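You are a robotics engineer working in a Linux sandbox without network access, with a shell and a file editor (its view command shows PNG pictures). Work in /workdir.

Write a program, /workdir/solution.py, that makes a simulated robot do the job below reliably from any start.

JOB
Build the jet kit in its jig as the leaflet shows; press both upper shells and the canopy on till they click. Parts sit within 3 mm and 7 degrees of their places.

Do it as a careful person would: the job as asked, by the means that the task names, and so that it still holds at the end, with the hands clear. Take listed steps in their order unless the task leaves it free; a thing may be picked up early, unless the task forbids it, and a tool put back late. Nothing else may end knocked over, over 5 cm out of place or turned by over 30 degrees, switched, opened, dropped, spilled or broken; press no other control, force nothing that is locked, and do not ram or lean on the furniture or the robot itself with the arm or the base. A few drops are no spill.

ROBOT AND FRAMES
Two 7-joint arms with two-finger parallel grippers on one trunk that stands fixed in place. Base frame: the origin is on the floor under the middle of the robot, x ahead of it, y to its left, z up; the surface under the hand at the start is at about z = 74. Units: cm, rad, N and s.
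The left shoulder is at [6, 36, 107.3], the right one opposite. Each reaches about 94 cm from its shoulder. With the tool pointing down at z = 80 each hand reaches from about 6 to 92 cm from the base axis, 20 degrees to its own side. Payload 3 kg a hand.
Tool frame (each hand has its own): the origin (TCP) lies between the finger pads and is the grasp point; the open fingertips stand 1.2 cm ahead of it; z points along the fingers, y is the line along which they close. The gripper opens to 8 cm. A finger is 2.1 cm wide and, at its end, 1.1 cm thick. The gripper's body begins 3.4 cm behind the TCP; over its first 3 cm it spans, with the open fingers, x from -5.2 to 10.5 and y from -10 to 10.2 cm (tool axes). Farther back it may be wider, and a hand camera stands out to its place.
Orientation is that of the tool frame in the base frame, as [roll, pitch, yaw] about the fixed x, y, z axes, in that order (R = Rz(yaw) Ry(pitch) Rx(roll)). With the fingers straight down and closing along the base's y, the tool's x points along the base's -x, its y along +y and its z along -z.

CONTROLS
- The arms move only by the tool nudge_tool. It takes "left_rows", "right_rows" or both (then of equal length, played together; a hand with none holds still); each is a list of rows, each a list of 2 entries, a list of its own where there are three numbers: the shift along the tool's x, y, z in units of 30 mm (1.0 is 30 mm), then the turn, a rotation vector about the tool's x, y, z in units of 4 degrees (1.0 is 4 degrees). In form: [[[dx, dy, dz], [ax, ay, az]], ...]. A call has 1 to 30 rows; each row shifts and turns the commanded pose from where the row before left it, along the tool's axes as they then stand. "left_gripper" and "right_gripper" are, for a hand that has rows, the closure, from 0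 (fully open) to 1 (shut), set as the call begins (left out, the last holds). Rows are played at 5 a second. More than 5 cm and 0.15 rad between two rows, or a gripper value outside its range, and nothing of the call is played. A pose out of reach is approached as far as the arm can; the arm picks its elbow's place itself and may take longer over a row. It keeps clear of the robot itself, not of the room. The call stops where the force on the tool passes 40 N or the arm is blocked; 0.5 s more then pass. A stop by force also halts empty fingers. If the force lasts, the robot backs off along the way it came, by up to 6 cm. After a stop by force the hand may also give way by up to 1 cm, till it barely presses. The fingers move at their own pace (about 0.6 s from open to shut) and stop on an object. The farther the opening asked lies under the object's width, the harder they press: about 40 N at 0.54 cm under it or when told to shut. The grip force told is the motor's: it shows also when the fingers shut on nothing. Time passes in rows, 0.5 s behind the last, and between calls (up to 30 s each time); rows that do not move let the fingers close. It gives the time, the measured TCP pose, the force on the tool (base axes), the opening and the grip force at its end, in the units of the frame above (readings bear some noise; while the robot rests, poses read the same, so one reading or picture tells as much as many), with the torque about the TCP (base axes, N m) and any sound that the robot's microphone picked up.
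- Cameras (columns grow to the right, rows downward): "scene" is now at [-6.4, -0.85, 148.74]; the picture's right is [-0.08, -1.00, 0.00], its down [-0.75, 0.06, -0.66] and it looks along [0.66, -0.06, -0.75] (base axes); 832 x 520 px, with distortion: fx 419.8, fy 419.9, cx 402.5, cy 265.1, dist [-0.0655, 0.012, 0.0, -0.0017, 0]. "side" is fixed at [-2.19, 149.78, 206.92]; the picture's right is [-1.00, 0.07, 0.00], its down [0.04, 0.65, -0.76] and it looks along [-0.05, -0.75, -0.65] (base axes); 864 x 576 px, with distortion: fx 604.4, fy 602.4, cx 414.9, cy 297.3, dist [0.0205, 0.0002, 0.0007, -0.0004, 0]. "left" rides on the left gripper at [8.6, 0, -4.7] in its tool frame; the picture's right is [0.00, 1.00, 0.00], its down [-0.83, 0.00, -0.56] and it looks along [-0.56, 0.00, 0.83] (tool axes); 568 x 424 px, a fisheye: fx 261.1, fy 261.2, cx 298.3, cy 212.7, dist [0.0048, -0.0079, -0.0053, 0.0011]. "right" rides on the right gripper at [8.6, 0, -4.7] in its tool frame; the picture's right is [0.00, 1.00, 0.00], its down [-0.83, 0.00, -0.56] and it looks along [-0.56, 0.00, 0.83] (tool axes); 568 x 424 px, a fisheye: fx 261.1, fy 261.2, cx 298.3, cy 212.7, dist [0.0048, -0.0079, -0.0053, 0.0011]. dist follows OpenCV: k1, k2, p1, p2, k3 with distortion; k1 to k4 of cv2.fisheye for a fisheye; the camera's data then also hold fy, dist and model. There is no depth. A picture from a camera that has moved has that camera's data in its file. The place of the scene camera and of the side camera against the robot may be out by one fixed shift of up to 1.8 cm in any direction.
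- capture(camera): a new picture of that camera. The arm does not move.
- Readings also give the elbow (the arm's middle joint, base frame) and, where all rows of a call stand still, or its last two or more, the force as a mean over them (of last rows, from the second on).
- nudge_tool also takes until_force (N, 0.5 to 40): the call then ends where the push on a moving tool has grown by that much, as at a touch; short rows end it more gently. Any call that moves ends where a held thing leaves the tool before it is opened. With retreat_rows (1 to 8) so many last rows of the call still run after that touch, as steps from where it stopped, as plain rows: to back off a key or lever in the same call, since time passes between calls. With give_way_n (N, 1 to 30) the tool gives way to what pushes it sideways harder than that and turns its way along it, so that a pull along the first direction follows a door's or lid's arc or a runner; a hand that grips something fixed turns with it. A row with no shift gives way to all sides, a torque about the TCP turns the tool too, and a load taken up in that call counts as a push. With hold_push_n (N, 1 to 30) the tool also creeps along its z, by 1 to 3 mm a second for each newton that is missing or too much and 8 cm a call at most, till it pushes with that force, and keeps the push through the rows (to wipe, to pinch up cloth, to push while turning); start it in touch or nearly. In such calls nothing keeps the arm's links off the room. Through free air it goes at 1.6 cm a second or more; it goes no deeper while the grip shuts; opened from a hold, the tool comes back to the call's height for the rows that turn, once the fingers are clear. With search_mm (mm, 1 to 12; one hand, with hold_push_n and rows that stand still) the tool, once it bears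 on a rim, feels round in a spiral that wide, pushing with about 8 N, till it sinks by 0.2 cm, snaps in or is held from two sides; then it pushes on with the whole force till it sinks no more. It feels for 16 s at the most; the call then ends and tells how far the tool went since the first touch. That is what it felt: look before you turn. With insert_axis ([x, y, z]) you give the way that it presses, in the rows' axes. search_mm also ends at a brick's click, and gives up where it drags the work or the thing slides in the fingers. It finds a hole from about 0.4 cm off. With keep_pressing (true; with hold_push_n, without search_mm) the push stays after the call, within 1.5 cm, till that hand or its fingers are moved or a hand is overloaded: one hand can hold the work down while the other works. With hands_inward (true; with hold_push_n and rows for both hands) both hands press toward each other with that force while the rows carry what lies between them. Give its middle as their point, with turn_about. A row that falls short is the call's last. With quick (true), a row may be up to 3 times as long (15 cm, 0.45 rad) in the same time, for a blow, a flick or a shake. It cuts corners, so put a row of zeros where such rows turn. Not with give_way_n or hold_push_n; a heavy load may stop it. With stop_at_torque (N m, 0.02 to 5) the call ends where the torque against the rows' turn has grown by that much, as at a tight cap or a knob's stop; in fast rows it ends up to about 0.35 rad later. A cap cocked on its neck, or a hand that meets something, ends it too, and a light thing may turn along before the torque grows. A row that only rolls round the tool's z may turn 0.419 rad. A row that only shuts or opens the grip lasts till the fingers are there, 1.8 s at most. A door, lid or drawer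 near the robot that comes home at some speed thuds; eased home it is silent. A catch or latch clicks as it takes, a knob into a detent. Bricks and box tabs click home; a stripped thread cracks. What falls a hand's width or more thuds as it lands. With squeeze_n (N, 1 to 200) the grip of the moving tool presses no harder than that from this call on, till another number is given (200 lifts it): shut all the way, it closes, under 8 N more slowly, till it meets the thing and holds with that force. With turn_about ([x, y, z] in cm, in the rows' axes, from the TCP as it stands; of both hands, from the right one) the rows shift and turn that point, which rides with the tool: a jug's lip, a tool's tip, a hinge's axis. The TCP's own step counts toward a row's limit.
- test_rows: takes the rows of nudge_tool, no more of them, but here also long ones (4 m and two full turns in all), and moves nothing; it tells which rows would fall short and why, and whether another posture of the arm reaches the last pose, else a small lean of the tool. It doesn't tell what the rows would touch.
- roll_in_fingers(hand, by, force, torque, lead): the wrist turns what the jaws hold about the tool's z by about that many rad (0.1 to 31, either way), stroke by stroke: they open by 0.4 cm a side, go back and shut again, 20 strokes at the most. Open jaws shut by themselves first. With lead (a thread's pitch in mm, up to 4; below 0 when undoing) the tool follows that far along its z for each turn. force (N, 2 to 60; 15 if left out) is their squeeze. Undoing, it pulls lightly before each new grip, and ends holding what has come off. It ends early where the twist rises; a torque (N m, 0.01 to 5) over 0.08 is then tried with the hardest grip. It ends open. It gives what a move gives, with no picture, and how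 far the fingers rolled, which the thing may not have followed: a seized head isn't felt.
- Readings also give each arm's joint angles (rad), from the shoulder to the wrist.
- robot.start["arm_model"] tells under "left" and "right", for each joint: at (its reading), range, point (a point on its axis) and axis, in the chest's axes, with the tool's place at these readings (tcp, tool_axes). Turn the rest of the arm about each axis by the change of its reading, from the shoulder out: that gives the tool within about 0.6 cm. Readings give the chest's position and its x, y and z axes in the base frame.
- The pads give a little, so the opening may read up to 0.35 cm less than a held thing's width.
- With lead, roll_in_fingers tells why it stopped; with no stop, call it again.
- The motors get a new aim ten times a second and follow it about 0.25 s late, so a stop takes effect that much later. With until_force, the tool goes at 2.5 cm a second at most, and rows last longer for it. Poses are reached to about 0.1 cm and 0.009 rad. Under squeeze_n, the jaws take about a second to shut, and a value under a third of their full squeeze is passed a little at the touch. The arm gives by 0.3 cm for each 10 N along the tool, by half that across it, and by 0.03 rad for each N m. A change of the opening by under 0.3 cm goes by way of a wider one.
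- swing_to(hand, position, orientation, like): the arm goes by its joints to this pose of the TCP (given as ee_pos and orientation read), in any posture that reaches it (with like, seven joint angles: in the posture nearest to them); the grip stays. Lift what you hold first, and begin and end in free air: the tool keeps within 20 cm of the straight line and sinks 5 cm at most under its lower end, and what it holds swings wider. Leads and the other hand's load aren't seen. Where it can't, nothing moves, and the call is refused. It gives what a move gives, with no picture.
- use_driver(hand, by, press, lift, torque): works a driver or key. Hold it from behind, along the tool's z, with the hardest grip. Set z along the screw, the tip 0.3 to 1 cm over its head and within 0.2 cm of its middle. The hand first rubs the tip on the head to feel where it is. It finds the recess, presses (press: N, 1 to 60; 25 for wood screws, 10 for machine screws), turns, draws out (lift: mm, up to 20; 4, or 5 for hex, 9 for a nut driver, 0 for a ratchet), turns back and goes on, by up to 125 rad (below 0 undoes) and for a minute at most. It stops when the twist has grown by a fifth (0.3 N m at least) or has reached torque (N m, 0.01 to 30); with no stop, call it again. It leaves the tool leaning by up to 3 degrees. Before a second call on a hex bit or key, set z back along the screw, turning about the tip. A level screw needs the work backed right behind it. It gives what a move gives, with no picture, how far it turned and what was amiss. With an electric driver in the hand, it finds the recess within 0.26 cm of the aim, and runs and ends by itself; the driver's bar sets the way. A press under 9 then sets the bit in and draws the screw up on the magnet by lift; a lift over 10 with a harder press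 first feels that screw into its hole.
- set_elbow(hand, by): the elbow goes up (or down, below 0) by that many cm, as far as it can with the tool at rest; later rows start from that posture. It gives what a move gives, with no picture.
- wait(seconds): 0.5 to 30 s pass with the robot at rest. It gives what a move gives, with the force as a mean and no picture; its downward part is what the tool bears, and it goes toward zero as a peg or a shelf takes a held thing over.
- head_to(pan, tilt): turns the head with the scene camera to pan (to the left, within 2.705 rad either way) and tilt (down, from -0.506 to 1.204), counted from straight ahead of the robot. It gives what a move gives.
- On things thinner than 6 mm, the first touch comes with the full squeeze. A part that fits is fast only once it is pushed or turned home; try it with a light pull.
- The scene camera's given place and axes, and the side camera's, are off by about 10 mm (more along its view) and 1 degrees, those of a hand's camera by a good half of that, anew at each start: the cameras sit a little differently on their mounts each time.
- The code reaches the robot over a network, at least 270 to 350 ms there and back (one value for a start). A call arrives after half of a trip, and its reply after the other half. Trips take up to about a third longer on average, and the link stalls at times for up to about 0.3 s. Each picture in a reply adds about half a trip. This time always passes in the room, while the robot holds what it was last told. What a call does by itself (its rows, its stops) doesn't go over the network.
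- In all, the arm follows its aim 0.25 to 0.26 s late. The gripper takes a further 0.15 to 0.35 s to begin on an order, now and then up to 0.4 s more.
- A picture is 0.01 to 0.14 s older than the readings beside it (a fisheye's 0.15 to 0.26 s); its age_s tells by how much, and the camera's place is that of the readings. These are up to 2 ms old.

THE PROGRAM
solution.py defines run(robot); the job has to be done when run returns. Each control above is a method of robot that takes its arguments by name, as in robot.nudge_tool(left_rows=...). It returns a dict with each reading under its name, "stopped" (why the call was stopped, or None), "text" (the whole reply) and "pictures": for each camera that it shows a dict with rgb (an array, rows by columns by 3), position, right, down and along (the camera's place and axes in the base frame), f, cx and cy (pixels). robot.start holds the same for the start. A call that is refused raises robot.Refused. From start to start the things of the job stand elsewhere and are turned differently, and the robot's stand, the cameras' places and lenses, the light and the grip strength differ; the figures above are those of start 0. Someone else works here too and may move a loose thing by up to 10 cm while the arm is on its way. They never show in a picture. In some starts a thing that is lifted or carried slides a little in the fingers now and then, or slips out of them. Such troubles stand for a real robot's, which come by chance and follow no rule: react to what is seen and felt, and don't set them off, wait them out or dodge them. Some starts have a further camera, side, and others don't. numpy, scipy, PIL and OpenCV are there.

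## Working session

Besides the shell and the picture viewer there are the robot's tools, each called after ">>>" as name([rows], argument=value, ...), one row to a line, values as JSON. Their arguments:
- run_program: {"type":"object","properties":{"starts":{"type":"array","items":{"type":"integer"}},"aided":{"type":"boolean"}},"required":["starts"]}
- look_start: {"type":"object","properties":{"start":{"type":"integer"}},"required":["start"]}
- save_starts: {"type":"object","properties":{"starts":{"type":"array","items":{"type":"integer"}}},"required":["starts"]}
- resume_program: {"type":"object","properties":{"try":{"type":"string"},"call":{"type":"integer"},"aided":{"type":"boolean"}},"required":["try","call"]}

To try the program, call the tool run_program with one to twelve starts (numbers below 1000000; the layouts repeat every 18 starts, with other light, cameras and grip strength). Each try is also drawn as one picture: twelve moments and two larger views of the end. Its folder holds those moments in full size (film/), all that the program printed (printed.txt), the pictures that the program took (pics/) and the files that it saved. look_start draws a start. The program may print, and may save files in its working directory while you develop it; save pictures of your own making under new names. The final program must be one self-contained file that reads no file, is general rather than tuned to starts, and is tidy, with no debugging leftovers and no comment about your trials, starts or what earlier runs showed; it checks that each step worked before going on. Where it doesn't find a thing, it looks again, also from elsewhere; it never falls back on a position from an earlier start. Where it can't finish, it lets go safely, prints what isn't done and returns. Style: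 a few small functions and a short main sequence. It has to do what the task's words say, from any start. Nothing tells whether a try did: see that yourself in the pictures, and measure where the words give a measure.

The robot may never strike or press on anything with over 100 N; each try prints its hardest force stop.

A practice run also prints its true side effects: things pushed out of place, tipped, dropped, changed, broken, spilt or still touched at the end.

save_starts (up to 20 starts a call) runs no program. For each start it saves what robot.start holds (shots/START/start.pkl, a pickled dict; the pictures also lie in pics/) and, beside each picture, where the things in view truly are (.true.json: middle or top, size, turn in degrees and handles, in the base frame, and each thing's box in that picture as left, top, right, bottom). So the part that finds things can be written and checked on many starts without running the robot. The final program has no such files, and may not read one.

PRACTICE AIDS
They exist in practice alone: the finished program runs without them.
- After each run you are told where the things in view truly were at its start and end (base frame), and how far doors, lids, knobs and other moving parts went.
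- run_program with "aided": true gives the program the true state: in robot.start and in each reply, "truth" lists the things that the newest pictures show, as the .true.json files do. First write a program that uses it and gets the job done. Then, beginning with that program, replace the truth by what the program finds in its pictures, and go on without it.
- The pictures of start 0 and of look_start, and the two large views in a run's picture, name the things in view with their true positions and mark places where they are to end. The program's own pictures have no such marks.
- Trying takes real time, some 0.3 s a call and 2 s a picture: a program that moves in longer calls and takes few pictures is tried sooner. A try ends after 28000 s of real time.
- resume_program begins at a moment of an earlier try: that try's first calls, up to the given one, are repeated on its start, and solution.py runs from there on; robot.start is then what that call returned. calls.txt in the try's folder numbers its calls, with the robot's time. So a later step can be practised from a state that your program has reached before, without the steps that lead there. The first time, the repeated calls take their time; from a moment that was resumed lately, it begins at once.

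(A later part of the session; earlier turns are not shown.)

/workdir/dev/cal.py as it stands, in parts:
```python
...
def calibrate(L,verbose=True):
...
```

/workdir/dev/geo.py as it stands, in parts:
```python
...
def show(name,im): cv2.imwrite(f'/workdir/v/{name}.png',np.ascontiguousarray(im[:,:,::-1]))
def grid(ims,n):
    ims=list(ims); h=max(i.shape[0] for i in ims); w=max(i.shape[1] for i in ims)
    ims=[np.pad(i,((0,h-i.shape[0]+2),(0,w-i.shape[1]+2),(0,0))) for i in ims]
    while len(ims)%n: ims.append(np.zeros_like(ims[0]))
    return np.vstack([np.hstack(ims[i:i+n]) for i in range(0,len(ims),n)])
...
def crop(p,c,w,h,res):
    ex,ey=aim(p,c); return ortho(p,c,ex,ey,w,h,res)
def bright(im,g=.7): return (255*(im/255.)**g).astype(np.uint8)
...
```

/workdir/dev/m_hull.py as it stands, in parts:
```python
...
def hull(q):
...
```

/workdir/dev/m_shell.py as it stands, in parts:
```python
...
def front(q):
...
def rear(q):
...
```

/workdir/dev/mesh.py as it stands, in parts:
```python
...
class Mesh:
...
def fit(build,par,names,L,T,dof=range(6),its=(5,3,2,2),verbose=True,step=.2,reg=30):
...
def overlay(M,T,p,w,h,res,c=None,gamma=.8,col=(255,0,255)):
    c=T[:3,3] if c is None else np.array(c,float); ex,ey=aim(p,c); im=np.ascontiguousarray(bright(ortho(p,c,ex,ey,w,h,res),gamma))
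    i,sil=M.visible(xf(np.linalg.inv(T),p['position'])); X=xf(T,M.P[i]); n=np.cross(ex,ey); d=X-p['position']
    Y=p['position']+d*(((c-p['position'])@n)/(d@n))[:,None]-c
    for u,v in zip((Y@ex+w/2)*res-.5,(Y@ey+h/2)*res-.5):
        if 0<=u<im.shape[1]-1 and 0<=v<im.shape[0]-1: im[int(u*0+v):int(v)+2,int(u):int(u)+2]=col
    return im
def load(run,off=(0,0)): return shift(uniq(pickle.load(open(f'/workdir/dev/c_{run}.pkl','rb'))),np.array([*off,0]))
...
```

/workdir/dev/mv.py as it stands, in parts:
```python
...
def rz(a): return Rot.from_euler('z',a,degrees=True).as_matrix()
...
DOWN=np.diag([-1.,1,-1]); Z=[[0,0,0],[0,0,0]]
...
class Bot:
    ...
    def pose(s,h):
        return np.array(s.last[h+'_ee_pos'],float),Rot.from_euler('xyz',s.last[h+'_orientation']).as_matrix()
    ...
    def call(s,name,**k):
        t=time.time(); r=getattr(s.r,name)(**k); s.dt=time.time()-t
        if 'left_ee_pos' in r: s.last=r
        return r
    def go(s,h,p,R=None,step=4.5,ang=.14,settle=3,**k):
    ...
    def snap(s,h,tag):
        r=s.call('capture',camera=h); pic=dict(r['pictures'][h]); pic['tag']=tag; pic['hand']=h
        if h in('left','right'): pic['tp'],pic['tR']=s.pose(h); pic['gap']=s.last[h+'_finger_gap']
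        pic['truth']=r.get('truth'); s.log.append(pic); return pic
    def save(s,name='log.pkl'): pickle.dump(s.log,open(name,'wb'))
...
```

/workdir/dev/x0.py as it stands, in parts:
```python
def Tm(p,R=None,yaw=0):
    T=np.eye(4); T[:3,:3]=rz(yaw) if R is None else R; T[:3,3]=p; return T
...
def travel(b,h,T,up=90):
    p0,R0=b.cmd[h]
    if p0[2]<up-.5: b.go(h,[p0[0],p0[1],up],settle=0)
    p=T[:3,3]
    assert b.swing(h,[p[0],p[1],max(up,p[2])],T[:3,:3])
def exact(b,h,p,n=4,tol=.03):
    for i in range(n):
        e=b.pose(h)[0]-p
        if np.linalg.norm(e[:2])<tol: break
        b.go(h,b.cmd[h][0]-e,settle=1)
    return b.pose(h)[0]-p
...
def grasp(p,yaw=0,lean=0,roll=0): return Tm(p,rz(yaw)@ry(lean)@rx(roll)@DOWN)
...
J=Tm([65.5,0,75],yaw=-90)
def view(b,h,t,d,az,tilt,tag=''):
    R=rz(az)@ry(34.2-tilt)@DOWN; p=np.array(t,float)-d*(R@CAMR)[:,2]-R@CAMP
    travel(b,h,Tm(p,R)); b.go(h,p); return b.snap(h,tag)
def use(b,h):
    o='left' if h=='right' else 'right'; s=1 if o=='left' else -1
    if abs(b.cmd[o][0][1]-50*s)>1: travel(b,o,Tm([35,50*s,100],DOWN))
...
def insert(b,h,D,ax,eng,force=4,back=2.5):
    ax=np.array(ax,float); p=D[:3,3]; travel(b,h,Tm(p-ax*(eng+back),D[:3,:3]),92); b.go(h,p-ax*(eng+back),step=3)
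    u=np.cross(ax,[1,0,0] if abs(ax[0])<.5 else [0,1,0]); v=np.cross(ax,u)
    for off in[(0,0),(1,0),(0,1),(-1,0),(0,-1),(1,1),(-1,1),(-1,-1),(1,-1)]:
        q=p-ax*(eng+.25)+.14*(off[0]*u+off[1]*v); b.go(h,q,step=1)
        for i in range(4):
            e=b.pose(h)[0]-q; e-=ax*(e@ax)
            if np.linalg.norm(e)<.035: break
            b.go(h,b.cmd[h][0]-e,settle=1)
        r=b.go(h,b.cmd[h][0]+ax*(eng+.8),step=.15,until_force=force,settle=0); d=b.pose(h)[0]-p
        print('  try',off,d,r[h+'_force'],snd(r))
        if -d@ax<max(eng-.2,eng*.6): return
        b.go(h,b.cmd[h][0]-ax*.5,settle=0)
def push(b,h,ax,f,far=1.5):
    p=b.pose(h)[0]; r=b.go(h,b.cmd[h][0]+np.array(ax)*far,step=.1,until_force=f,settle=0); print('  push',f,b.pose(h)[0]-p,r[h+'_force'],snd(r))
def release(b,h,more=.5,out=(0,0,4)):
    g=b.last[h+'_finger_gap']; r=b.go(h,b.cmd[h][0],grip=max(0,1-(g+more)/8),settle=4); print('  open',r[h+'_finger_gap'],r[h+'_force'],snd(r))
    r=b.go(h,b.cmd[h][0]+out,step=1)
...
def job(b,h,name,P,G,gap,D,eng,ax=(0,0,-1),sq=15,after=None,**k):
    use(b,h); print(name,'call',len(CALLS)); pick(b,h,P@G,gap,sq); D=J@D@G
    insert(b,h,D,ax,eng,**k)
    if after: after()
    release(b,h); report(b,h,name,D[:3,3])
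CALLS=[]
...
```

View /workdir/v/a.png

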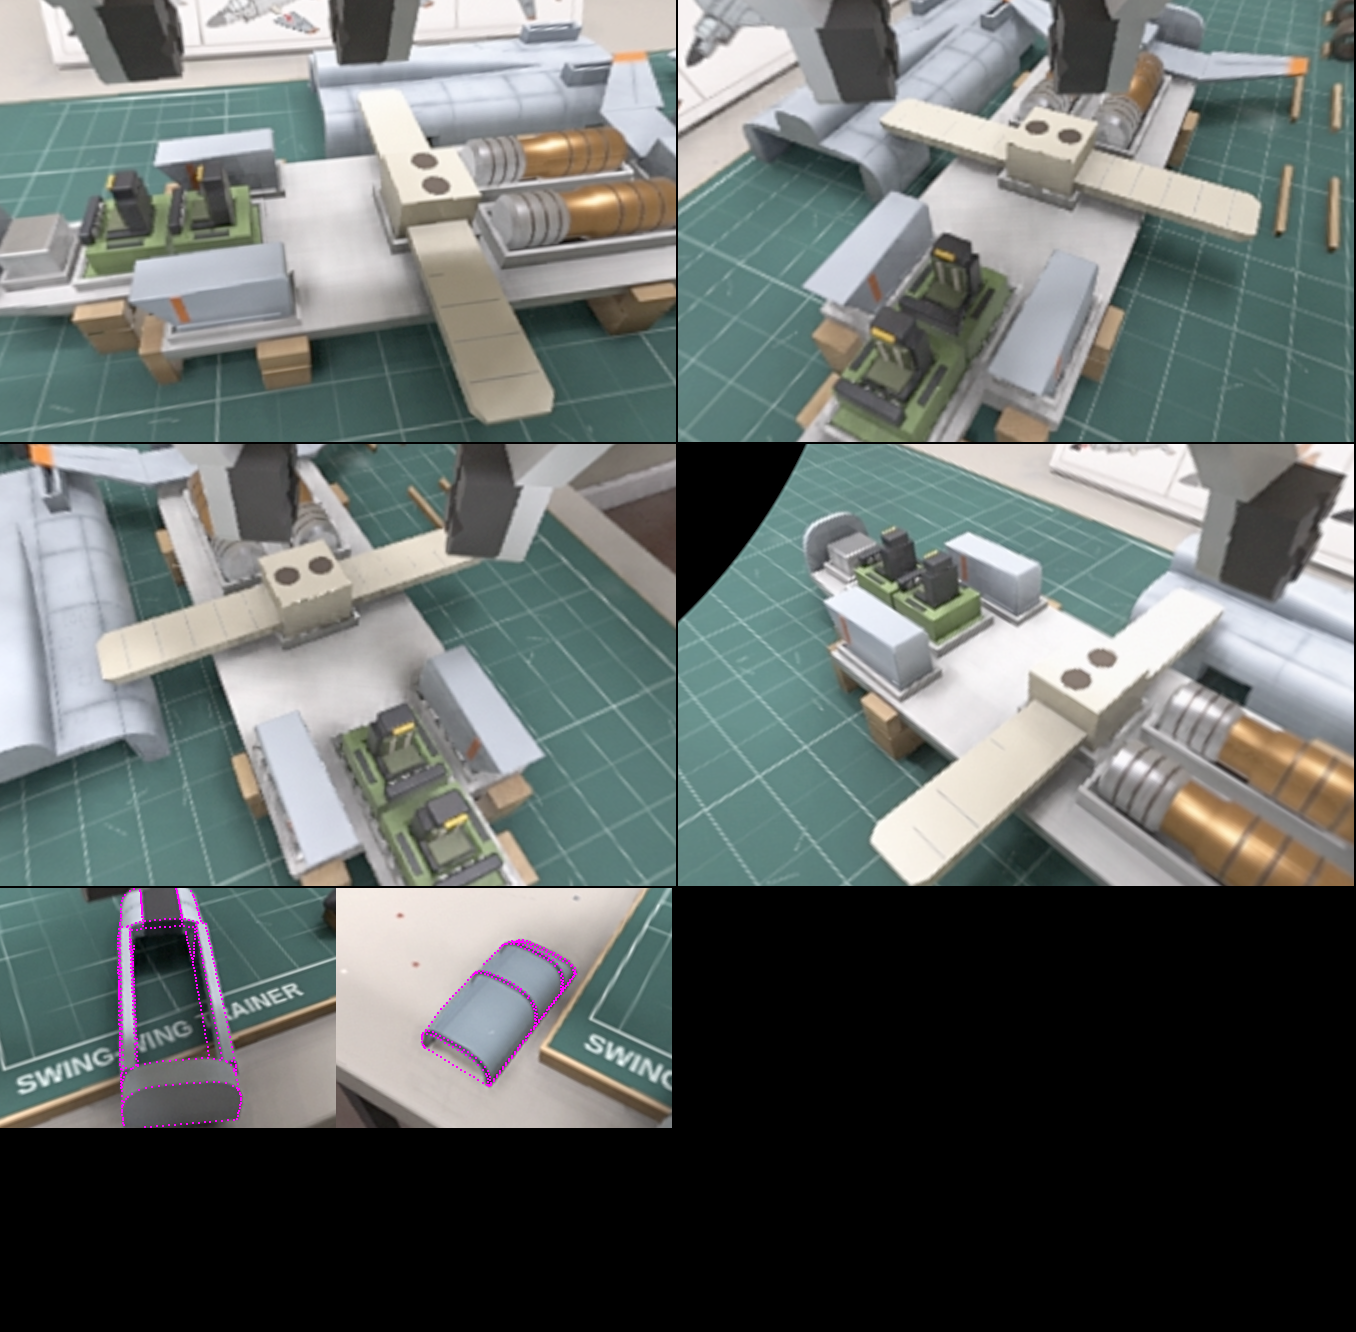

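```bash
cd /workdir
tail -3 runs/011_start0/calls.txt
cat >> dev/x0.py <<'E'
def resume(robot):
    b=Bot(robot); b.model=pickle.load(open('/workdir/shots/0/start.pkl','rb'))['arm_model']; return b
def press(b,h,p,f,R=None):
    p=(J@[*p,1])[:3]; R=rz(-90)@DOWN if R is None else R
    b.go(h,b.cmd[h][0],grip=1,squeeze_n=15); travel(b,h,Tm(p+[0,0,4],R)); b.go(h,p+[0,0,1.25+.8]); push(b,h,(0,0,-1),f,2.5); print('  tip z',b.pose(h)[0][2]-75-1.25); b.go(h,p+[0,0,5])
E
cat > /tmp/x.py <<'E'
def run(robot):
    b=resume(robot); L,R='left','right'; d=2.6
    def clicks(h):
        for f in(8,15,25): push(b,h,(0,0,-1),f)
    job(b,L,'front',Tm([50.94,29.15,75],yaw=161.6),grasp([-1.2,0,2.1],180),5,Tm([-4.8,0,d]),2.2,sq=40,after=lambda:clicks(L))
    for a in[(0,55),(-60,40)]: view(b,L,(J@[-5,0,4,1])[:3],15,*a,'jet')
    use(b,R); print('rear',len(CALLS)); G=grasp([6.3,0,4.2],0); T=Tm([77.01,-2.58,75],yaw=-89.9)@G; h=R
    travel(b,h,T); p=T[:3,3]; b.go(h,p+[0,0,3],grip=.5); b.go(h,p,step=1); e=exact(b,h,p); r=b.go(h,b.cmd[h][0],grip=1,squeeze_n=40,settle=5); print(e,r[h+'_finger_gap'])
    b.go(h,p+[2.7,0,.1],step=.5); b.go(h,p+[2.7,0,6],step=1)
    insert(b,h,J@Tm([.45,0,d])@G,(0,0,-1),1.2,back=3.5); clicks(R); release(b,h)
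    for a in[(0,55),(60,40)]: view(b,R,(J@[9,0,4,1])[:3],18,*a,'jet')
    b.save(); print(len(CALLS))
E
cat dev/mv.py dev/x0.py /tmp/x.py > solution.py
```

```text
228 460.5 s swing_to
229 462.3 s nudge_tool
230 462.7 s capture
```

>>> resume_program(try="011_start0", call=229, aided=true)

```text
start 0: the program ran to its end; ended at 634 s after 101 calls; force stops 0; side effects: none; picture: runs/012_start0/film.png
truly, at the start (base frame, cm): nose ballast middle [56.5, 39.0, 74.7], turned -143.0 degrees; cockpit tub middle [46.5, -14.3, 75.0], turned 83.0 degrees; ejection seat middle [47.3, 2.3, 75.5], turned -3.0 degrees; ejection seat middle [47.2, -8.3, 75.5], turned -111.0 degrees; air intake middle [64.4, 16.6, 76.1], turned -160.0 degrees; jet engine middle [54.5, -11.2, 76.0], turned -180.0 degrees; exhaust nozzle middle [53.0, -29.1, 76.1], turned 18.0 degrees; port kit wing middle [72.8, -31.0, 76.7], turned -90.0 degrees; tail fin middle [52.5, -41.9, 77.9], turned -90.0 degrees; air intake middle [57.7, 7.2, 76.1], turned -148.0 degrees; jet engine middle [54.5, -21.0, 76.0], turned -180.0 degrees; exhaust nozzle middle [53.0, -34.9, 76.1], turned 18.0 degrees; starboard kit wing middle [71.7, -41.0, 76.7], turned -90.0 degrees; tail fin middle [57.3, -41.9, 77.9], turned -90.0 degrees; spar carrier middle [72.7, 22.0, 76.2], turned -90.0 degrees; tailplane middle [71.9, 35.8, 75.9], turned -151.0 degrees
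truly, at the end (base frame, cm): nose ballast middle [65.5, 8.6, 78.3], turned -90.0 degrees; cockpit tub middle [65.5, 4.1, 78.6], turned -90.0 degrees; ejection seat middle [65.5, 5.4, 79.5], turned -90.0 degrees; ejection seat middle [65.5, 2.6, 79.5], turned -90.0 degrees; air intake middle [68.7, 2.4, 78.7], turned -90.0 degrees; jet engine middle [67.2, -11.0, 78.6], turned 4.0 degrees; exhaust nozzle middle [53.0, -29.1, 76.1], turned 18.0 degrees; port kit wing middle [72.8, -31.0, 76.7], turned -90.0 degrees; tail fin middle [52.5, -41.9, 77.9], turned -90.0 degrees; air intake middle [62.5, 2.4, 78.7], turned -90.0 degrees; jet engine middle [64.0, -11.0, 78.6], turned 1.0 degrees; exhaust nozzle middle [53.0, -34.9, 76.1], turned 18.0 degrees; starboard kit wing middle [71.7, -41.0, 76.7], turned -90.0 degrees; tail fin middle [57.3, -41.9, 77.9], turned -90.0 degrees; spar carrier middle [65.6, -5.3, 78.8], turned -90.0 degrees; tailplane middle [65.6, -18.1, 78.5], turned -90.0 degrees
front call 0
pick [ 0.051 -0.001 -0.01 ] gap 3.75 40.2 [-0.5, 0.2, 0.3] 
  try (0, 0) [-0.04 -0.04  0.46] [-0.1, 0.4, -0.2] 
  push 8 [ 0.04 -0.02  0.  ] [-0.7, -0.1, 0.7] 
  push 15 [ 0.06  0.07 -0.02] [-0.1, 0.1, 0.0] 
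  push 25 [ 0.01 -0.1  -0.06] [0.0, -0.4, 2.6] 
  open 4.23 [0.1, -0.1, 0.4] 
rear 31
[-0.061 -0.01   0.   ] 2.04
  try (0, 0) [-0.01  0.05  1.57] [-1.1, -0.1, 1.4] 
  try (1, 0) [ 0.   -0.13  1.59] [-0.4, -0.1, 1.4] 
  try (0, 1) [-0.11 -0.01  1.59] [-0.2, 0.4, 1.0] 
  try (-1, 0) [-0.05  0.18  1.51] [0.3, 0.0, -1.1] 
  try (0, -1) [0.14 0.02 1.59] [0.5, 0.5, 1.1] 
  try (1, 1) [-0.16 -0.14  1.61] [0.5, -1.0, 1.3] 
  try (-1, 1) [-0.14  0.17  1.16] [0.2, -0.7, -0.1] 
  try (-1, -1) [0.1  0.01 0.37] [-0.7, -0.7, -0.9] 
  push 8 [-0.01  0.02  0.  ] [0.0, -1.6, 0.4] 
  push 15 [-0.01  0.02  0.  ] [-0.1, -0.7, 0.6] 
  push 25 [0.02 0.01 0.  ] [-0.1, -1.4, 2.5] 
  open 2.33 [0.2, 0.3, -0.2] 
101
```

```bash
cd /workdir/dev; python3 - <<'E'
import sys; sys.path.insert(0,'/workdir/dev')
from m_shell import *
L=pickle.load(open('../runs/012_start0/log.pkl','rb'))
show('a',grid([bright(crop(p,c,w,w*.6,680/w)) for p,c,w in zip(L,[[65.5,4,79]]*2+[[65.5,-8,79]]*2,(17,17,28,28))],2))
E
```

```text
(no output)
```

View /workdir/v/a.png

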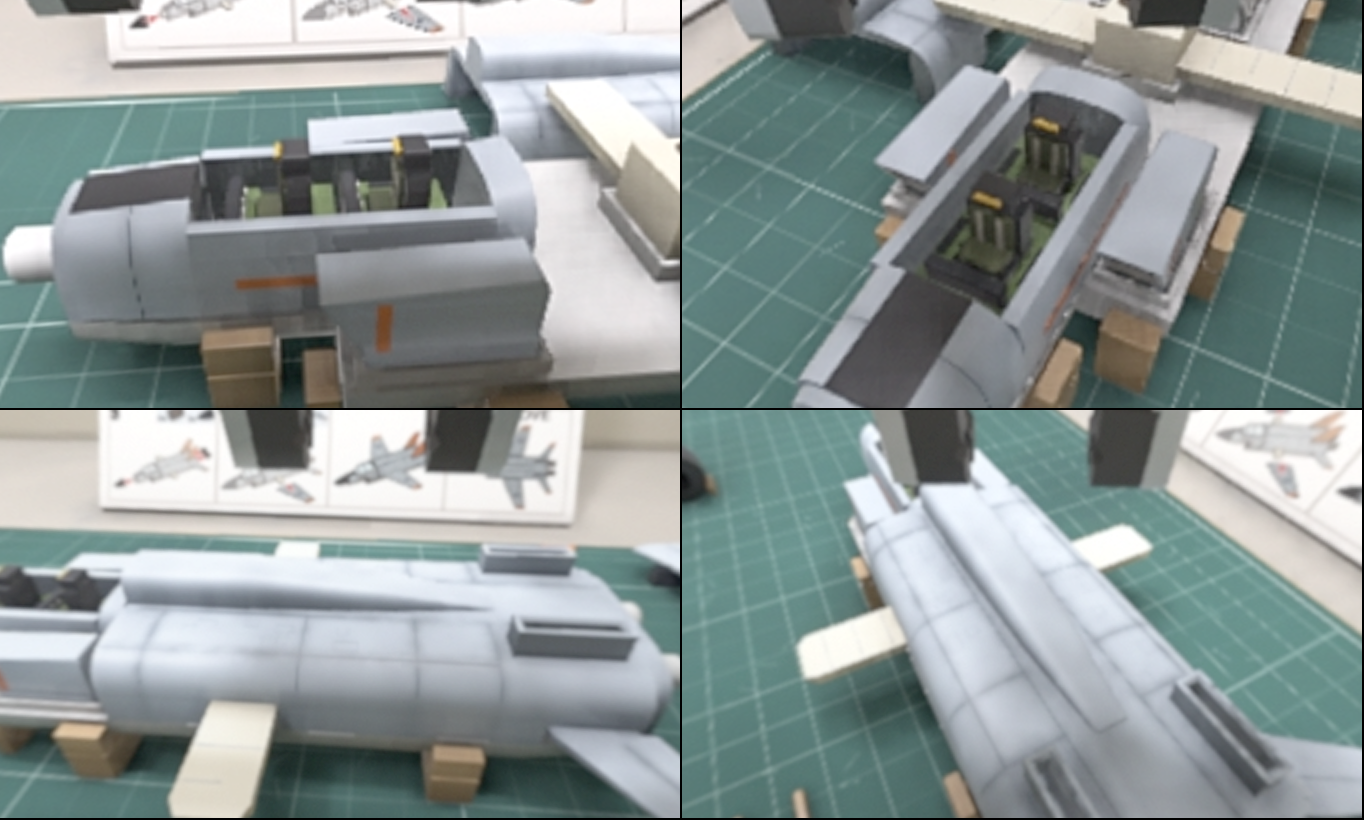

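```bash
cd /workdir/dev; cat > /tmp/a.py <<'E'
import sys; sys.path.insert(0,'/workdir/dev')
from m_shell import *
import cal
L=pickle.load(open('../runs/012_start0/log.pkl','rb')); S=pickle.load(open('shell.pkl','rb'))
S['rear'][0].update(w1=3.85,xk=14.6,h1=2.65,fl=3.72,fw=.85,il=3.35)
pickle.dump(S,open('shell.pkl','wb'))
A=cal.calibrate(pickle.load(open('../runs/011_start0/log.pkl','rb'))+L[:2])[0][-2:]; B=cal.calibrate(L[2:])[0]
J=pose([65.5,0,75],-90); ims=[]
q,T=fit(front,S['front'][0],[],A,J@pose([-4.8,0,2.6]),its=(6,4,2,2)); print(np.linalg.inv(J)@T[:,3]); ims+=[overlay(Mesh(front(q)),T,A[0],16,8,42,T[:3,3]+[0,0,1])]
q,T=fit(rear,S['rear'][0],[],B,J@pose([.45,0,2.6]),its=(6,4,2,2)); print(np.linalg.inv(J)@T[:,3]); ims+=[overlay(Mesh(rear(q)),T,B[0],24,12,28,T[:3,3]+[0,-9,1])]
show('a',grid(ims,2))
E
python3 /tmp/a.py; cat ../runs/012_start0/calls.txt | sed -n 240,256p; ls ../runs/012_start0
```

```text
3861 coh [0.851 0.792] e [-0.243 -0.168 -0.062] [-0.471 -0.405  0.001] m [-0.779  0.988  0.   ] mad px 0.2010245590385754
708 coh [0.819 0.904] e [-0.556 -0.107  0.177] [ 0.011 -0.635  0.134] m [-0.674  1.047 -0.002] mad px 0.18397046484106422
sup 0.56 pos [65.557  4.846 77.725] rpy [  0.1   0.  -89.9]
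[-4.846  0.057  2.725  1.   ]
sup 0.32 pos [65.619 -0.264 77.702] rpy [  0.3   0.2 -90.1]
[0.264 0.119 2.702 1.   ]
240 479.2 s nudge_tool
241 483.5 s swing_to
242 485.5 s nudge_tool
243 487.5 s nudge_tool
244 491.4 s nudge_tool
245 493.2 s nudge_tool
246 495.9 s nudge_tool
247 499.6 s nudge_tool
248 501.8 s nudge_tool
249 504.0 s nudge_tool
250 504.3 s capture
251 505.7 s nudge_tool
252 508.7 s swing_to
253 510.3 s nudge_tool
254 510.6 s capture
255 511.8 s nudge_tool
256 515.7 s swing_to
calls.txt
film
film.png
log.pkl
pics
printed.txt
solution.py
```

View /workdir/v/a.png

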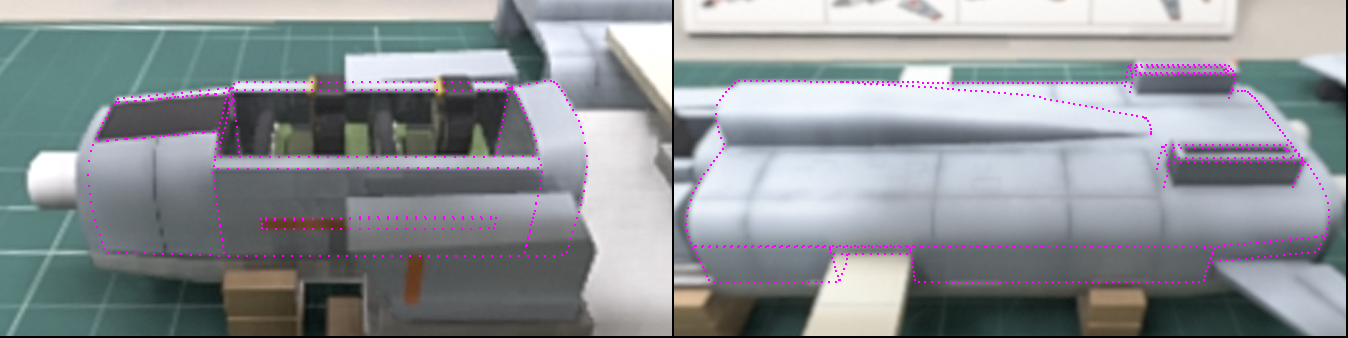

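```bash
cd /workdir; cat > /tmp/x.py <<'E'
def run(robot):
    b=resume(robot); h='left'; p=(J@Tm([-4.8,0,2.6])@grasp([-1.2,0,2.1],180))[:3,3]
    print(b.pose(h)[0]-p)
    b.go(h,b.cmd[h][0]-[0,0,1.6],step=.3); b.snap(h,'a')
    for i in range(22):
        p0,R0=b.cmd[h]; r=b.call('nudge_tool',left_rows=[[[0,0,.1/3],[0,0,0]],Z,Z]); 
        print(i,b.pose(h)[0]-p,r[h+'_force'],r[h+'_moment'],r[h+'_finger_gap'],r['stopped'],[ (k,r[k]) for k in r if 'sound' in k])
        if i==0 or 'lick' in r['text']: print(r['text'],list(r))
        if r[h+'_force'][2]>30 or r['stopped']: break
    b.snap(h,'b'); b.save()
E
cat dev/mv.py dev/x0.py /tmp/x.py > solution.py
```

```text
(no output)
```

>>> resume_program(try="012_start0", call=243)

```text
start 0: the program ran to its end; ended at 522 s after 25 calls; force stops 0; side effects: kit front is still touched; picture: runs/013_start0/film.png
truly, at the start (base frame, cm): nose ballast middle [56.5, 39.0, 74.7], turned -143.0 degrees; cockpit tub middle [46.5, -14.3, 75.0], turned 83.0 degrees; ejection seat middle [47.3, 2.3, 75.5], turned -3.0 degrees; ejection seat middle [47.2, -8.3, 75.5], turned -111.0 degrees; air intake middle [64.4, 16.6, 76.1], turned -160.0 degrees; jet engine middle [54.5, -11.2, 76.0], turned -180.0 degrees; exhaust nozzle middle [53.0, -29.1, 76.1], turned 18.0 degrees; port kit wing middle [72.8, -31.0, 76.7], turned -90.0 degrees; tail fin middle [52.5, -41.9, 77.9], turned -90.0 degrees; air intake middle [57.7, 7.2, 76.1], turned -148.0 degrees; jet engine middle [54.5, -21.0, 76.0], turned -180.0 degrees; exhaust nozzle middle [53.0, -34.9, 76.1], turned 18.0 degrees; starboard kit wing middle [71.7, -41.0, 76.7], turned -90.0 degrees; tail fin middle [57.3, -41.9, 77.9], turned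 -90.0 degrees; spar carrier middle [72.7, 22.0, 76.2], turned -90.0 degrees; tailplane middle [71.9, 35.8, 75.9], turned -151.0 degrees
truly, at the end (base frame, cm): nose ballast middle [65.5, 8.6, 78.3], turned -90.0 degrees; cockpit tub middle [65.5, 4.0, 78.6], turned -90.0 degrees; ejection seat middle [65.6, 5.3, 79.5], turned -90.0 degrees; ejection seat middle [65.5, 2.6, 79.5], turned -90.0 degrees; air intake middle [68.6, 2.3, 78.7], turned -90.0 degrees; jet engine middle [67.3, -11.0, 78.6], turned -177.0 degrees; exhaust nozzle middle [53.0, -29.1, 76.1], turned 18.0 degrees; port kit wing middle [72.8, -31.0, 76.7], turned -90.0 degrees; tail fin middle [52.5, -41.9, 77.9], turned -90.0 degrees; air intake middle [62.5, 2.4, 78.7], turned -90.0 degrees; jet engine middle [63.9, -11.0, 78.6], turned -170.0 degrees; exhaust nozzle middle [53.0, -34.9, 76.1], turned 18.0 degrees; starboard kit wing middle [71.7, -41.0, 76.7], turned -90.0 degrees; tail fin middle [57.3, -41.9, 77.9], turned -90.0 degrees; spar carrier middle [65.6, -5.4, 78.8], turned -90.0 degrees; tailplane middle [65.6, -18.1, 78.6], turned -90.0 degrees
.96, 99.96]
right_orientation: [3.14, -0.003, -3.14]
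right_force: [-0.1, -0.6, -0.7]
right_mean force: [-0.39, 0.28, 0.13]
right_moment: [-0.01, -0.04, 0.03]
right_finger_gap: 7.02
right_grasp_force: 0.1
right_joint angles: [-0.429, -0.63, -0.021, 2.859, -0.016, 0.916, -0.438]
right_elbow: [-4.88, -31.15, 137.43]
left joints allow a turn about the tool's z of: [6.109, -0.524]
chest position: [-0.01, -0.0, 107.3]
chest axes: [[1.0, 0.0, 0.0], [0.0, 1.0, 0.0], [0.0, 0.0, 1.0]]
head pan, tilt: [-0.084, 0.846] ['stopped', 'text', 'time_s', 'left_ee_pos', 'left_orientation', 'left_force', 'left_mean force', 'left_moment', 'left_finger_gap', 'left_grasp_force', 'left_joint angles', 'left_elbow', 'right_ee_pos', 'right_orientation', 'right_force', 'right_mean force', 'right_moment', 'right_finger_gap', 'right_grasp_force', 'right_joint angles', 'right_elbow', "left joints allow a turn about the tool's z of", 'chest position', 'chest axes', 'head pan, tilt', 'pictures']
1 [ 0.02 -0.01  0.6 ] [0.7, -0.9, -0.1] [0.01, -0.02, 0.0] 3.74 None []
2 [ 0.02 -0.01  0.6 ] [-0.1, 0.2, -0.8] [0.02, 0.0, 0.01] 3.74 None []
3 [0.   0.01 0.49] [0.8, -0.4, -0.7] [0.03, -0.03, 0.0] 3.74 None []
4 [0.01 0.   0.44] [0.3, -0.4, 1.0] [0.01, -0.01, 0.04] 3.74 None []
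5 [ 0.03 -0.04  0.44] [-0.9, 0.6, 4.3] [0.09, 0.01, 0.01] 3.74 None []
6 [ 0.06 -0.05  0.44] [-0.7, 0.9, 6.5] [0.11, 0.05, 0.0] 3.74 None []
7 [ 0.08 -0.05  0.43] [-2.0, 0.6, 8.2] [0.12, 0.08, -0.04] 3.74 None []
8 [ 0.09 -0.07  0.43] [-0.4, 0.3, 9.3] [0.11, 0.01, -0.06] 3.74 None []
9 [ 0.1  -0.08  0.43] [-1.3, 0.2, 11.9] [0.2, 0.04, -0.03] 3.74 None []
10 [ 0.12 -0.08  0.42] [-2.0, 0.0, 14.3] [0.17, 0.1, -0.02] 3.74 None []
11 [ 0.13 -0.1   0.42] [-1.3, 1.5, 15.7] [0.23, 0.06, 0.0] 3.74 None []
12 [ 0.14 -0.1   0.41] [-2.4, 0.5, 17.2] [0.23, 0.13, 0.01] 3.74 None []
13 [ 0.15 -0.12  0.41] [-3.8, 1.3, 19.6] [0.28, 0.1, -0.05] 3.74 None []
14 [ 0.15 -0.14  0.4 ] [-4.8, 1.1, 20.2] [0.28, 0.11, -0.04] 3.74 None []
15 [ 0.14 -0.15  0.4 ] [-2.1, 0.9, 21.2] [0.23, 0.1, -0.04] 3.74 None []
16 [ 0.12 -0.17  0.38] [-2.3, -0.1, 22.8] [0.26, 0.13, -0.08] 3.74 None []
17 [ 0.16 -0.21  0.32] [-5.9, 0.2, 23.5] [0.29, 0.14, -0.09] 3.74 None []
18 [ 0.16 -0.23  0.29] [-4.9, -0.8, 25.8] [0.26, 0.2, -0.15] 3.74 None []
19 [ 0.15 -0.24  0.27] [-4.9, -0.1, 25.5] [0.26, 0.15, -0.12] 3.74 None []
20 [ 0.15 -0.25  0.27] [-5.0, -0.5, 28.4] [0.28, 0.17, -0.14] 3.74 None []
21 [ 0.14 -0.27  0.27] [-6.6, 0.5, 29.7] [0.16, 0.22, -0.14] 3.74 None []
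```

```bash
cd /workdir/dev; cat > /tmp/a.py <<'E'
import sys; sys.path.insert(0,'/workdir/dev')
from m_shell import *
import cal
L=pickle.load(open('../runs/013_start0/log.pkl','rb')); S=pickle.load(open('shell.pkl','rb'))
A=cal.calibrate(pickle.load(open('../runs/011_start0/log.pkl','rb'))+L)[0][-2:]
J=pose([65.5,0,75],-90); ims=[]
for p in A:
    print(p['tp']-[65.5,6,79.7])
    ims+=[bright(cv2.resize(p['rgb'][150:424,150:450],None,fx=2.3,fy=2.3,interpolation=cv2.INTER_CUBIC))]
show('a',grid(ims,2))
E
python3 /tmp/a.py; head -c 1500 ../runs/013_start0/printed.txt
```

```text
3253 coh [0.855 0.82 ] e [-0.243 -0.161 -0.064] [-0.458 -0.4   -0.005] m [-0.78   0.988  0.   ] mad px 0.20939065592909034
[-0.122  0.011  0.795]
[ 0.161 -0.254  0.267]
[ 0.02 -0.01  2.52]
0 [-0.01 -0.02  0.72] [1.1, -0.1, 0.4] [0.02, -0.01, -0.01] 3.74 None []
time_s: 491.9
left_ee_pos: [65.49, 5.98, 80.42]
left_orientation: [-3.142, 0.002, -1.569]
left_force: [1.1, -0.1, 0.4]
left_mean force: [0.34, 0.17, -0.08]
left_moment: [0.02, -0.01, -0.01]
left_finger_gap: 3.74
left_grasp_force: 40.0
left_joint angles: [0.909, 0.805, -0.494, 1.709, 0.517, 0.761, 1.733]
left_elbow: [26.15, 16.56, 123.97]
right_ee_pos: [35.02, -49.96, 99.96]
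right_orientation: [3.14, -0.003, -3.14]
right_force: [-0.1, -0.6, -0.7]
right_mean force: [-0.39, 0.28, 0.13]
right_moment: [-0.01, -0.04, 0.03]
right_finger_gap: 7.02
right_grasp_force: 0.1
right_joint angles: [-0.429, -0.63, -0.021, 2.859, -0.016, 0.916, -0.438]
right_elbow: [-4.88, -31.15, 137.43]
left joints allow a turn about the tool's z of: [6.109, -0.524]
chest position: [-0.01, -0.0, 107.3]
chest axes: [[1.0, 0.0, 0.0], [0.0, 1.0, 0.0], [0.0, 0.0, 1.0]]
head pan, tilt: [-0.084, 0.846] ['stopped', 'text', 'time_s', 'left_ee_pos', 'left_orientation', 'left_force', 'left_mean force', 'left_moment', 'left_finger_gap', 'left_grasp_force', 'left_joint angles', 'left_elbow', 'right_ee_pos', 'right_orientation', 'right_force', 'right_mean force', 'right_moment', 'right_finger_gap', 'right_grasp_force', 'right_joint angles', 'right_elbow', "left joints allow a turn about the tool's z of", 'chest position', 'chest axes', 'head pan, tilt', 'pictures']
1 [ 0.02 -0.01  0.6 ] [0.7, -0.9, -0.1] [0.01, -0.02, 0.0] 3.74 N
```

View /workdir/v/a.png

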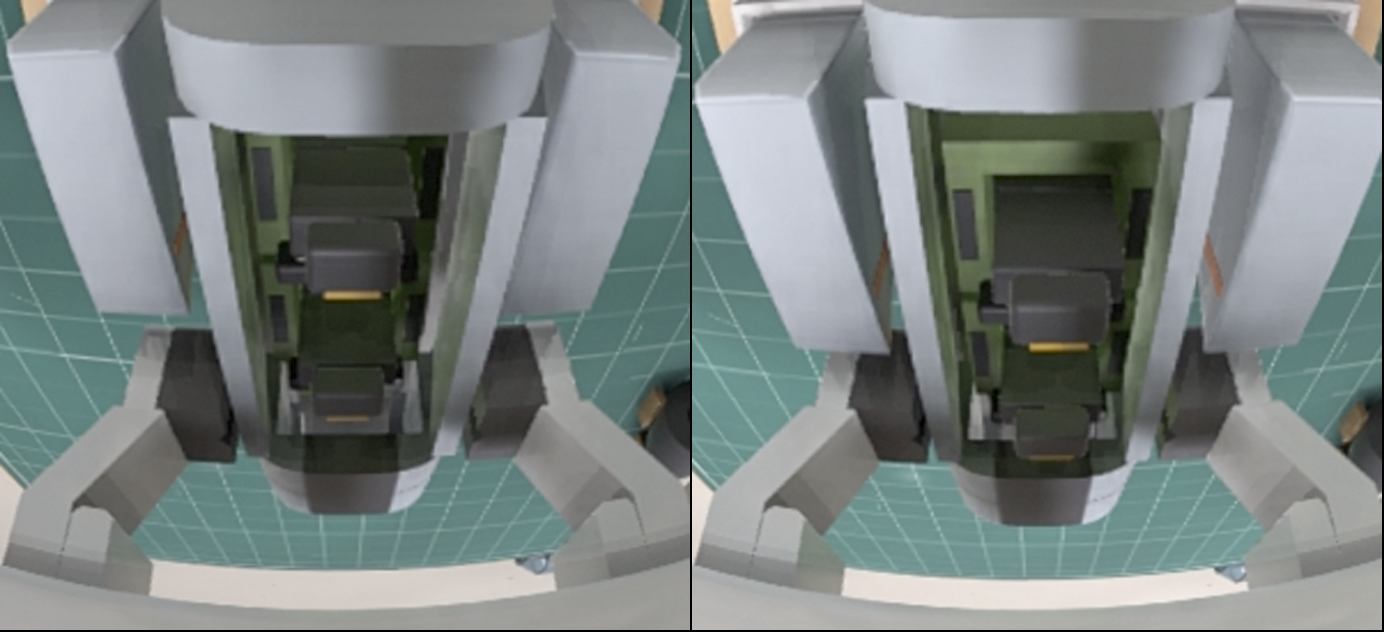

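```bash
cd /workdir/dev; cat >> /tmp/a.py <<'E'
import mesh
mesh.free=lambda p,uv:(uv[:,1]<390)&(uv[:,1]>3)
ims=[]
for p in A:
    T0=pose(p['tp']-[0,1.2,2.1],-90)
    q,T=fit(front,S['front'][0],[],[p],T0,its=(8,6,4,2,2),reg=3); print(T[:3,3]-T0[:3,3],np.linalg.inv(J)@T[:,3]); ims+=[overlay(Mesh(front(q)),T,p,8,10,60,T[:3,3]+[0,-1,1])]
show('a',grid(ims,2))
E
python3 /tmp/a.py
```

```text
3253 coh [0.855 0.82 ] e [-0.243 -0.161 -0.064] [-0.458 -0.4   -0.005] m [-0.78   0.988  0.   ] mad px 0.20939065592909034
[-0.122  0.011  0.795]
[ 0.161 -0.254  0.267]
sup 0.61 pos [65.377  4.737 78.457] rpy [  0.4   0.3 -90.2]
[-0.001 -0.073  0.062] [-4.737 -0.123  3.457  1.   ]
sup 0.63 pos [65.658  4.546 77.917] rpy [  0.5   3.6 -90.5]
[-0.003  0.     0.051] [-4.546  0.158  2.917  1.   ]
```

View /workdir/v/a.png

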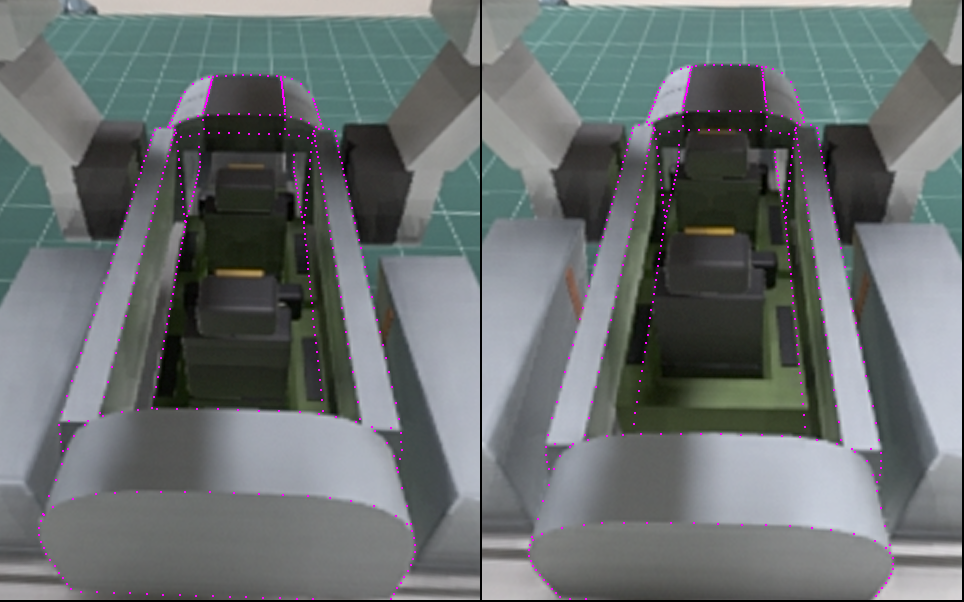

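```bash
cd /workdir; cat >> dev/x0.py <<'E'
def probe(b,h,p,ax,eng,offs,force=3):
    ax=np.array(ax,float); out=[]
    for off in offs:
        q=p-ax*(eng+.2)+J[:3,:3]@off; b.go(h,q,step=.7)
        for i in range(4):
            e=b.pose(h)[0]-q; e-=ax*(e@ax)
            if np.linalg.norm(e)<.035: break
            b.go(h,b.cmd[h][0]-e,settle=1)
        r=b.go(h,b.cmd[h][0]+ax*(eng+.8),step=.15,until_force=force,settle=0); d=J[:3,:3].T@(b.pose(h)[0]-p); out.append(d)
        print('  try',off,d,snd(r)); b.go(h,b.cmd[h][0]+ax*(d@J[:3,:3].T@-ax-eng-.2),settle=0)
    return out
def snd(r):
    t=r['text']; l=[x for x in t.split('\n') if any(w in x for w in('lick','ound','thud','heard'))]
    return ' '.join(l)
def creep(b,h,ax,fmax,n=25,ds=.15):
    p=b.pose(h)[0]; ax=np.array(ax,float); o=[]
    for i in range(n):
        v=b.cmd[h][1].T@ax*ds/3; r=b.call('nudge_tool',**{h+'_rows':[[v.tolist(),[0,0,0]],Z,Z]}); b.cmd[h]=(b.cmd[h][0]+ax*ds,b.cmd[h][1])
        f=-ax@r[h+'_mean force'] if h+'_mean force' in r else 0; o.append(f'{(b.pose(h)[0]-p)@ax:.2f}/{f:.0f}{snd(r)}')
        if f>fmax or r['stopped'] or snd(r): break
    print('  creep',' '.join(o),b.pose(h)[0]-p)
E
cat > /tmp/x.py <<'E'
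def run(robot):
    b=resume(robot); h='left'; p=(J@Tm([-4.8,0,2.6])@grasp([-1.2,0,2.1],180))[:3,3]
    offs=[(x,y,0) for y in(0,.12,-.12) for x in(-.35,-.22,-.1,.05)]
    o=probe(b,h,p,(0,0,-1),1.5,offs); k=np.argmin([d[2] for d in o]); print('best',offs[k],len(CALLS))
    insert(b,h,Tm(p+J[:3,:3]@offs[k],b.cmd[h][1]),(0,0,-1),1.5,back=.5); b.snap(h,'a'); creep(b,h,(0,0,-1),30); b.snap(h,'b'); b.save()
E
cat dev/mv.py dev/x0.py /tmp/x.py > solution.py
```

```text
(no output)
```

>>> resume_program(try="012_start0", call=243)

```text
start 0: the program ran to its end; ended at 626 s after 91 calls; force stops 0; side effects: kit front is still touched; picture: runs/014_start0/film.png
truly, at the start (base frame, cm): nose ballast middle [56.5, 39.0, 74.7], turned -143.0 degrees; cockpit tub middle [46.5, -14.3, 75.0], turned 83.0 degrees; ejection seat middle [47.3, 2.3, 75.5], turned -3.0 degrees; ejection seat middle [47.2, -8.3, 75.5], turned -111.0 degrees; air intake middle [64.4, 16.6, 76.1], turned -160.0 degrees; jet engine middle [54.5, -11.2, 76.0], turned -180.0 degrees; exhaust nozzle middle [53.0, -29.1, 76.1], turned 18.0 degrees; port kit wing middle [72.8, -31.0, 76.7], turned -90.0 degrees; tail fin middle [52.5, -41.9, 77.9], turned -90.0 degrees; air intake middle [57.7, 7.2, 76.1], turned -148.0 degrees; jet engine middle [54.5, -21.0, 76.0], turned -180.0 degrees; exhaust nozzle middle [53.0, -34.9, 76.1], turned 18.0 degrees; starboard kit wing middle [71.7, -41.0, 76.7], turned -90.0 degrees; tail fin middle [57.3, -41.9, 77.9], turned -90.0 degrees; spar carrier middle [72.7, 22.0, 76.2], turned -90.0 degrees; tailplane middle [71.9, 35.8, 75.9], turned -151.0 degrees
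truly, at the end (base frame, cm): nose ballast middle [65.5, 8.6, 78.3], turned -90.0 degrees; cockpit tub middle [65.5, 4.1, 78.6], turned -90.0 degrees; ejection seat middle [65.5, 5.4, 79.5], turned -90.0 degrees; ejection seat middle [65.5, 2.6, 79.5], turned -90.0 degrees; air intake middle [68.6, 2.4, 78.8], turned -90.0 degrees; jet engine middle [67.2, -11.0, 78.7], turned -94.0 degrees; exhaust nozzle middle [53.0, -29.0, 76.1], turned 175.0 degrees; port kit wing middle [72.8, -30.9, 76.7], turned -90.0 degrees; tail fin middle [52.5, -41.9, 77.9], turned -90.0 degrees; air intake middle [62.5, 2.4, 78.8], turned -90.0 degrees; jet engine middle [63.7, -11.0, 78.7], turned -174.0 degrees; exhaust nozzle middle [53.0, -34.8, 76.1], turned 173.0 degrees; starboard kit wing middle [71.7, -40.9, 76.7], turned -90.0 degrees; tail fin middle [57.3, -41.9, 77.9], turned -90.0 degrees; spar carrier middle [65.5, -5.3, 78.8], turned -90.0 degrees; tailplane middle [65.5, -18.1, 78.7], turned -90.0 degrees
  try (-0.35, 0, 0) [-0.38  0.02  1.94] 
  try (-0.22, 0, 0) [-0.2   0.01  1.05] 
  try (-0.1, 0, 0) [-0.12 -0.04 -0.02] heard: snap
  try (0.05, 0, 0) [-0.06 -0.05  0.59] 
  try (-0.35, 0.12, 0) [-0.46  0.13  0.88] 
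  try (-0.22, 0.12, 0) [-0.19  0.11  0.88] 
  try (-0.1, 0.12, 0) [0.09 0.27 0.76] 
  try (0.05, 0.12, 0) [-0.01  0.17  0.6 ] 
  try (-0.35, -0.12, 0) [-0.36 -0.26  0.9 ] 
  try (-0.22, -0.12, 0) [-0.16 -0.1   0.06] 
  try (-0.1, -0.12, 0) [-0.1  -0.18  0.51] 
  try (0.05, -0.12, 0) [ 0.11 -0.15  0.42] 
best (-0.1, 0, 0) 65
  try (0, 0) [ 0.1  -0.02  0.53] [-0.7, -0.3, -0.6] 
  creep 0.13/0 0.30/-1 0.32/0 0.50/1 0.55/4 0.55/6 0.54/9 0.54/10 0.54/13 0.55/18 0.55/20 0.55/25 0.55/27 0.56/29 0.56/32 [-0.03  0.03 -0.56]
```

```bash
cd /workdir
python3 - <<'E'
s=open('dev/x0.py').read()
s=s.replace("if -d@ax<max(eng-.2,eng*.6): return","if -d@ax<min(.22,eng*.6) or 'snap' in snd(r): return")
s=s.replace("b.go(h,b.cmd[h][0]-ax*.5,settle=0)\ndef push","b.go(h,b.cmd[h][0]-ax*(eng+.25+d@ax),settle=0)\ndef push")
s=s.replace("d=b.pose(h)[0]-p\n        print('  try',off,d,r[h+'_force'],snd(r))","d=b.pose(h)[0]-p\n        print('  try',off,J[:3,:3].T@d,snd(r))")
s=s.replace("u=np.cross(ax,","b.snap(h,'held'); u=np.cross(ax,")
open('dev/x0.py','w').write(s)
E
cat > /tmp/x.py <<'E'
def run(robot):
    b=resume(robot); L,R='left','right'; d=2.6; h=L
    insert(b,h,J@Tm([-4.92,0,d])@grasp([-1.2,0,2.1],180),(0,0,-1),1.5,back=.5,force=2); creep(b,h,(0,0,-1),15); release(b,h)
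    use(b,R); print('rear',len(CALLS)); G=grasp([6.3,0,4.2],0); T=Tm([77.01,-2.58,75],yaw=-89.9)@G; h=R
    travel(b,h,T); p=T[:3,3]; b.go(h,p+[0,0,3],grip=.5); b.go(h,p,step=1); e=exact(b,h,p); r=b.go(h,b.cmd[h][0],grip=1,squeeze_n=40,settle=5); print(e,r[h+'_finger_gap'])
    b.go(h,p+[2.7,0,.1],step=.5); b.go(h,p+[2.7,0,6],step=1)
    insert(b,h,J@Tm([.36,0,d])@G,(0,0,-1),2,back=3,force=2); creep(b,h,(0,0,-1),15); release(b,h)
    for a in[(0,55),(60,40),(0,10),(-70,40),(120,30)]: view(b,R,(J@[13,0,4,1])[:3],17,*a,'jet')
    for x,y in((57.35,2.62),(52.55,-2.62)):
        job(b,R,'tail fin',Tm([x,-41.28,75],yaw=-90),grasp([1,0,4],0),2,Tm([.36+15.28,y,d+3.6-.92]),.9,force=2,after=lambda:creep(b,R,(0,0,-1),8))
    job(b,L,'canopy',Tm([50.04,39.42,74],yaw=177.2),grasp([0,0,2.35],180),4,Tm([-4.0,0,d+2.33]),.4,force=2,after=lambda:creep(b,L,(0,0,-1),15))
    for a in[(0,55),(-60,40),(-130,30)]: view(b,L,(J@[-5,0,4,1])[:3],15,*a,'jet')
    b.save(); print(len(CALLS))
E
cat dev/mv.py dev/x0.py /tmp/x.py > solution.py
```

```text
(no output)
```

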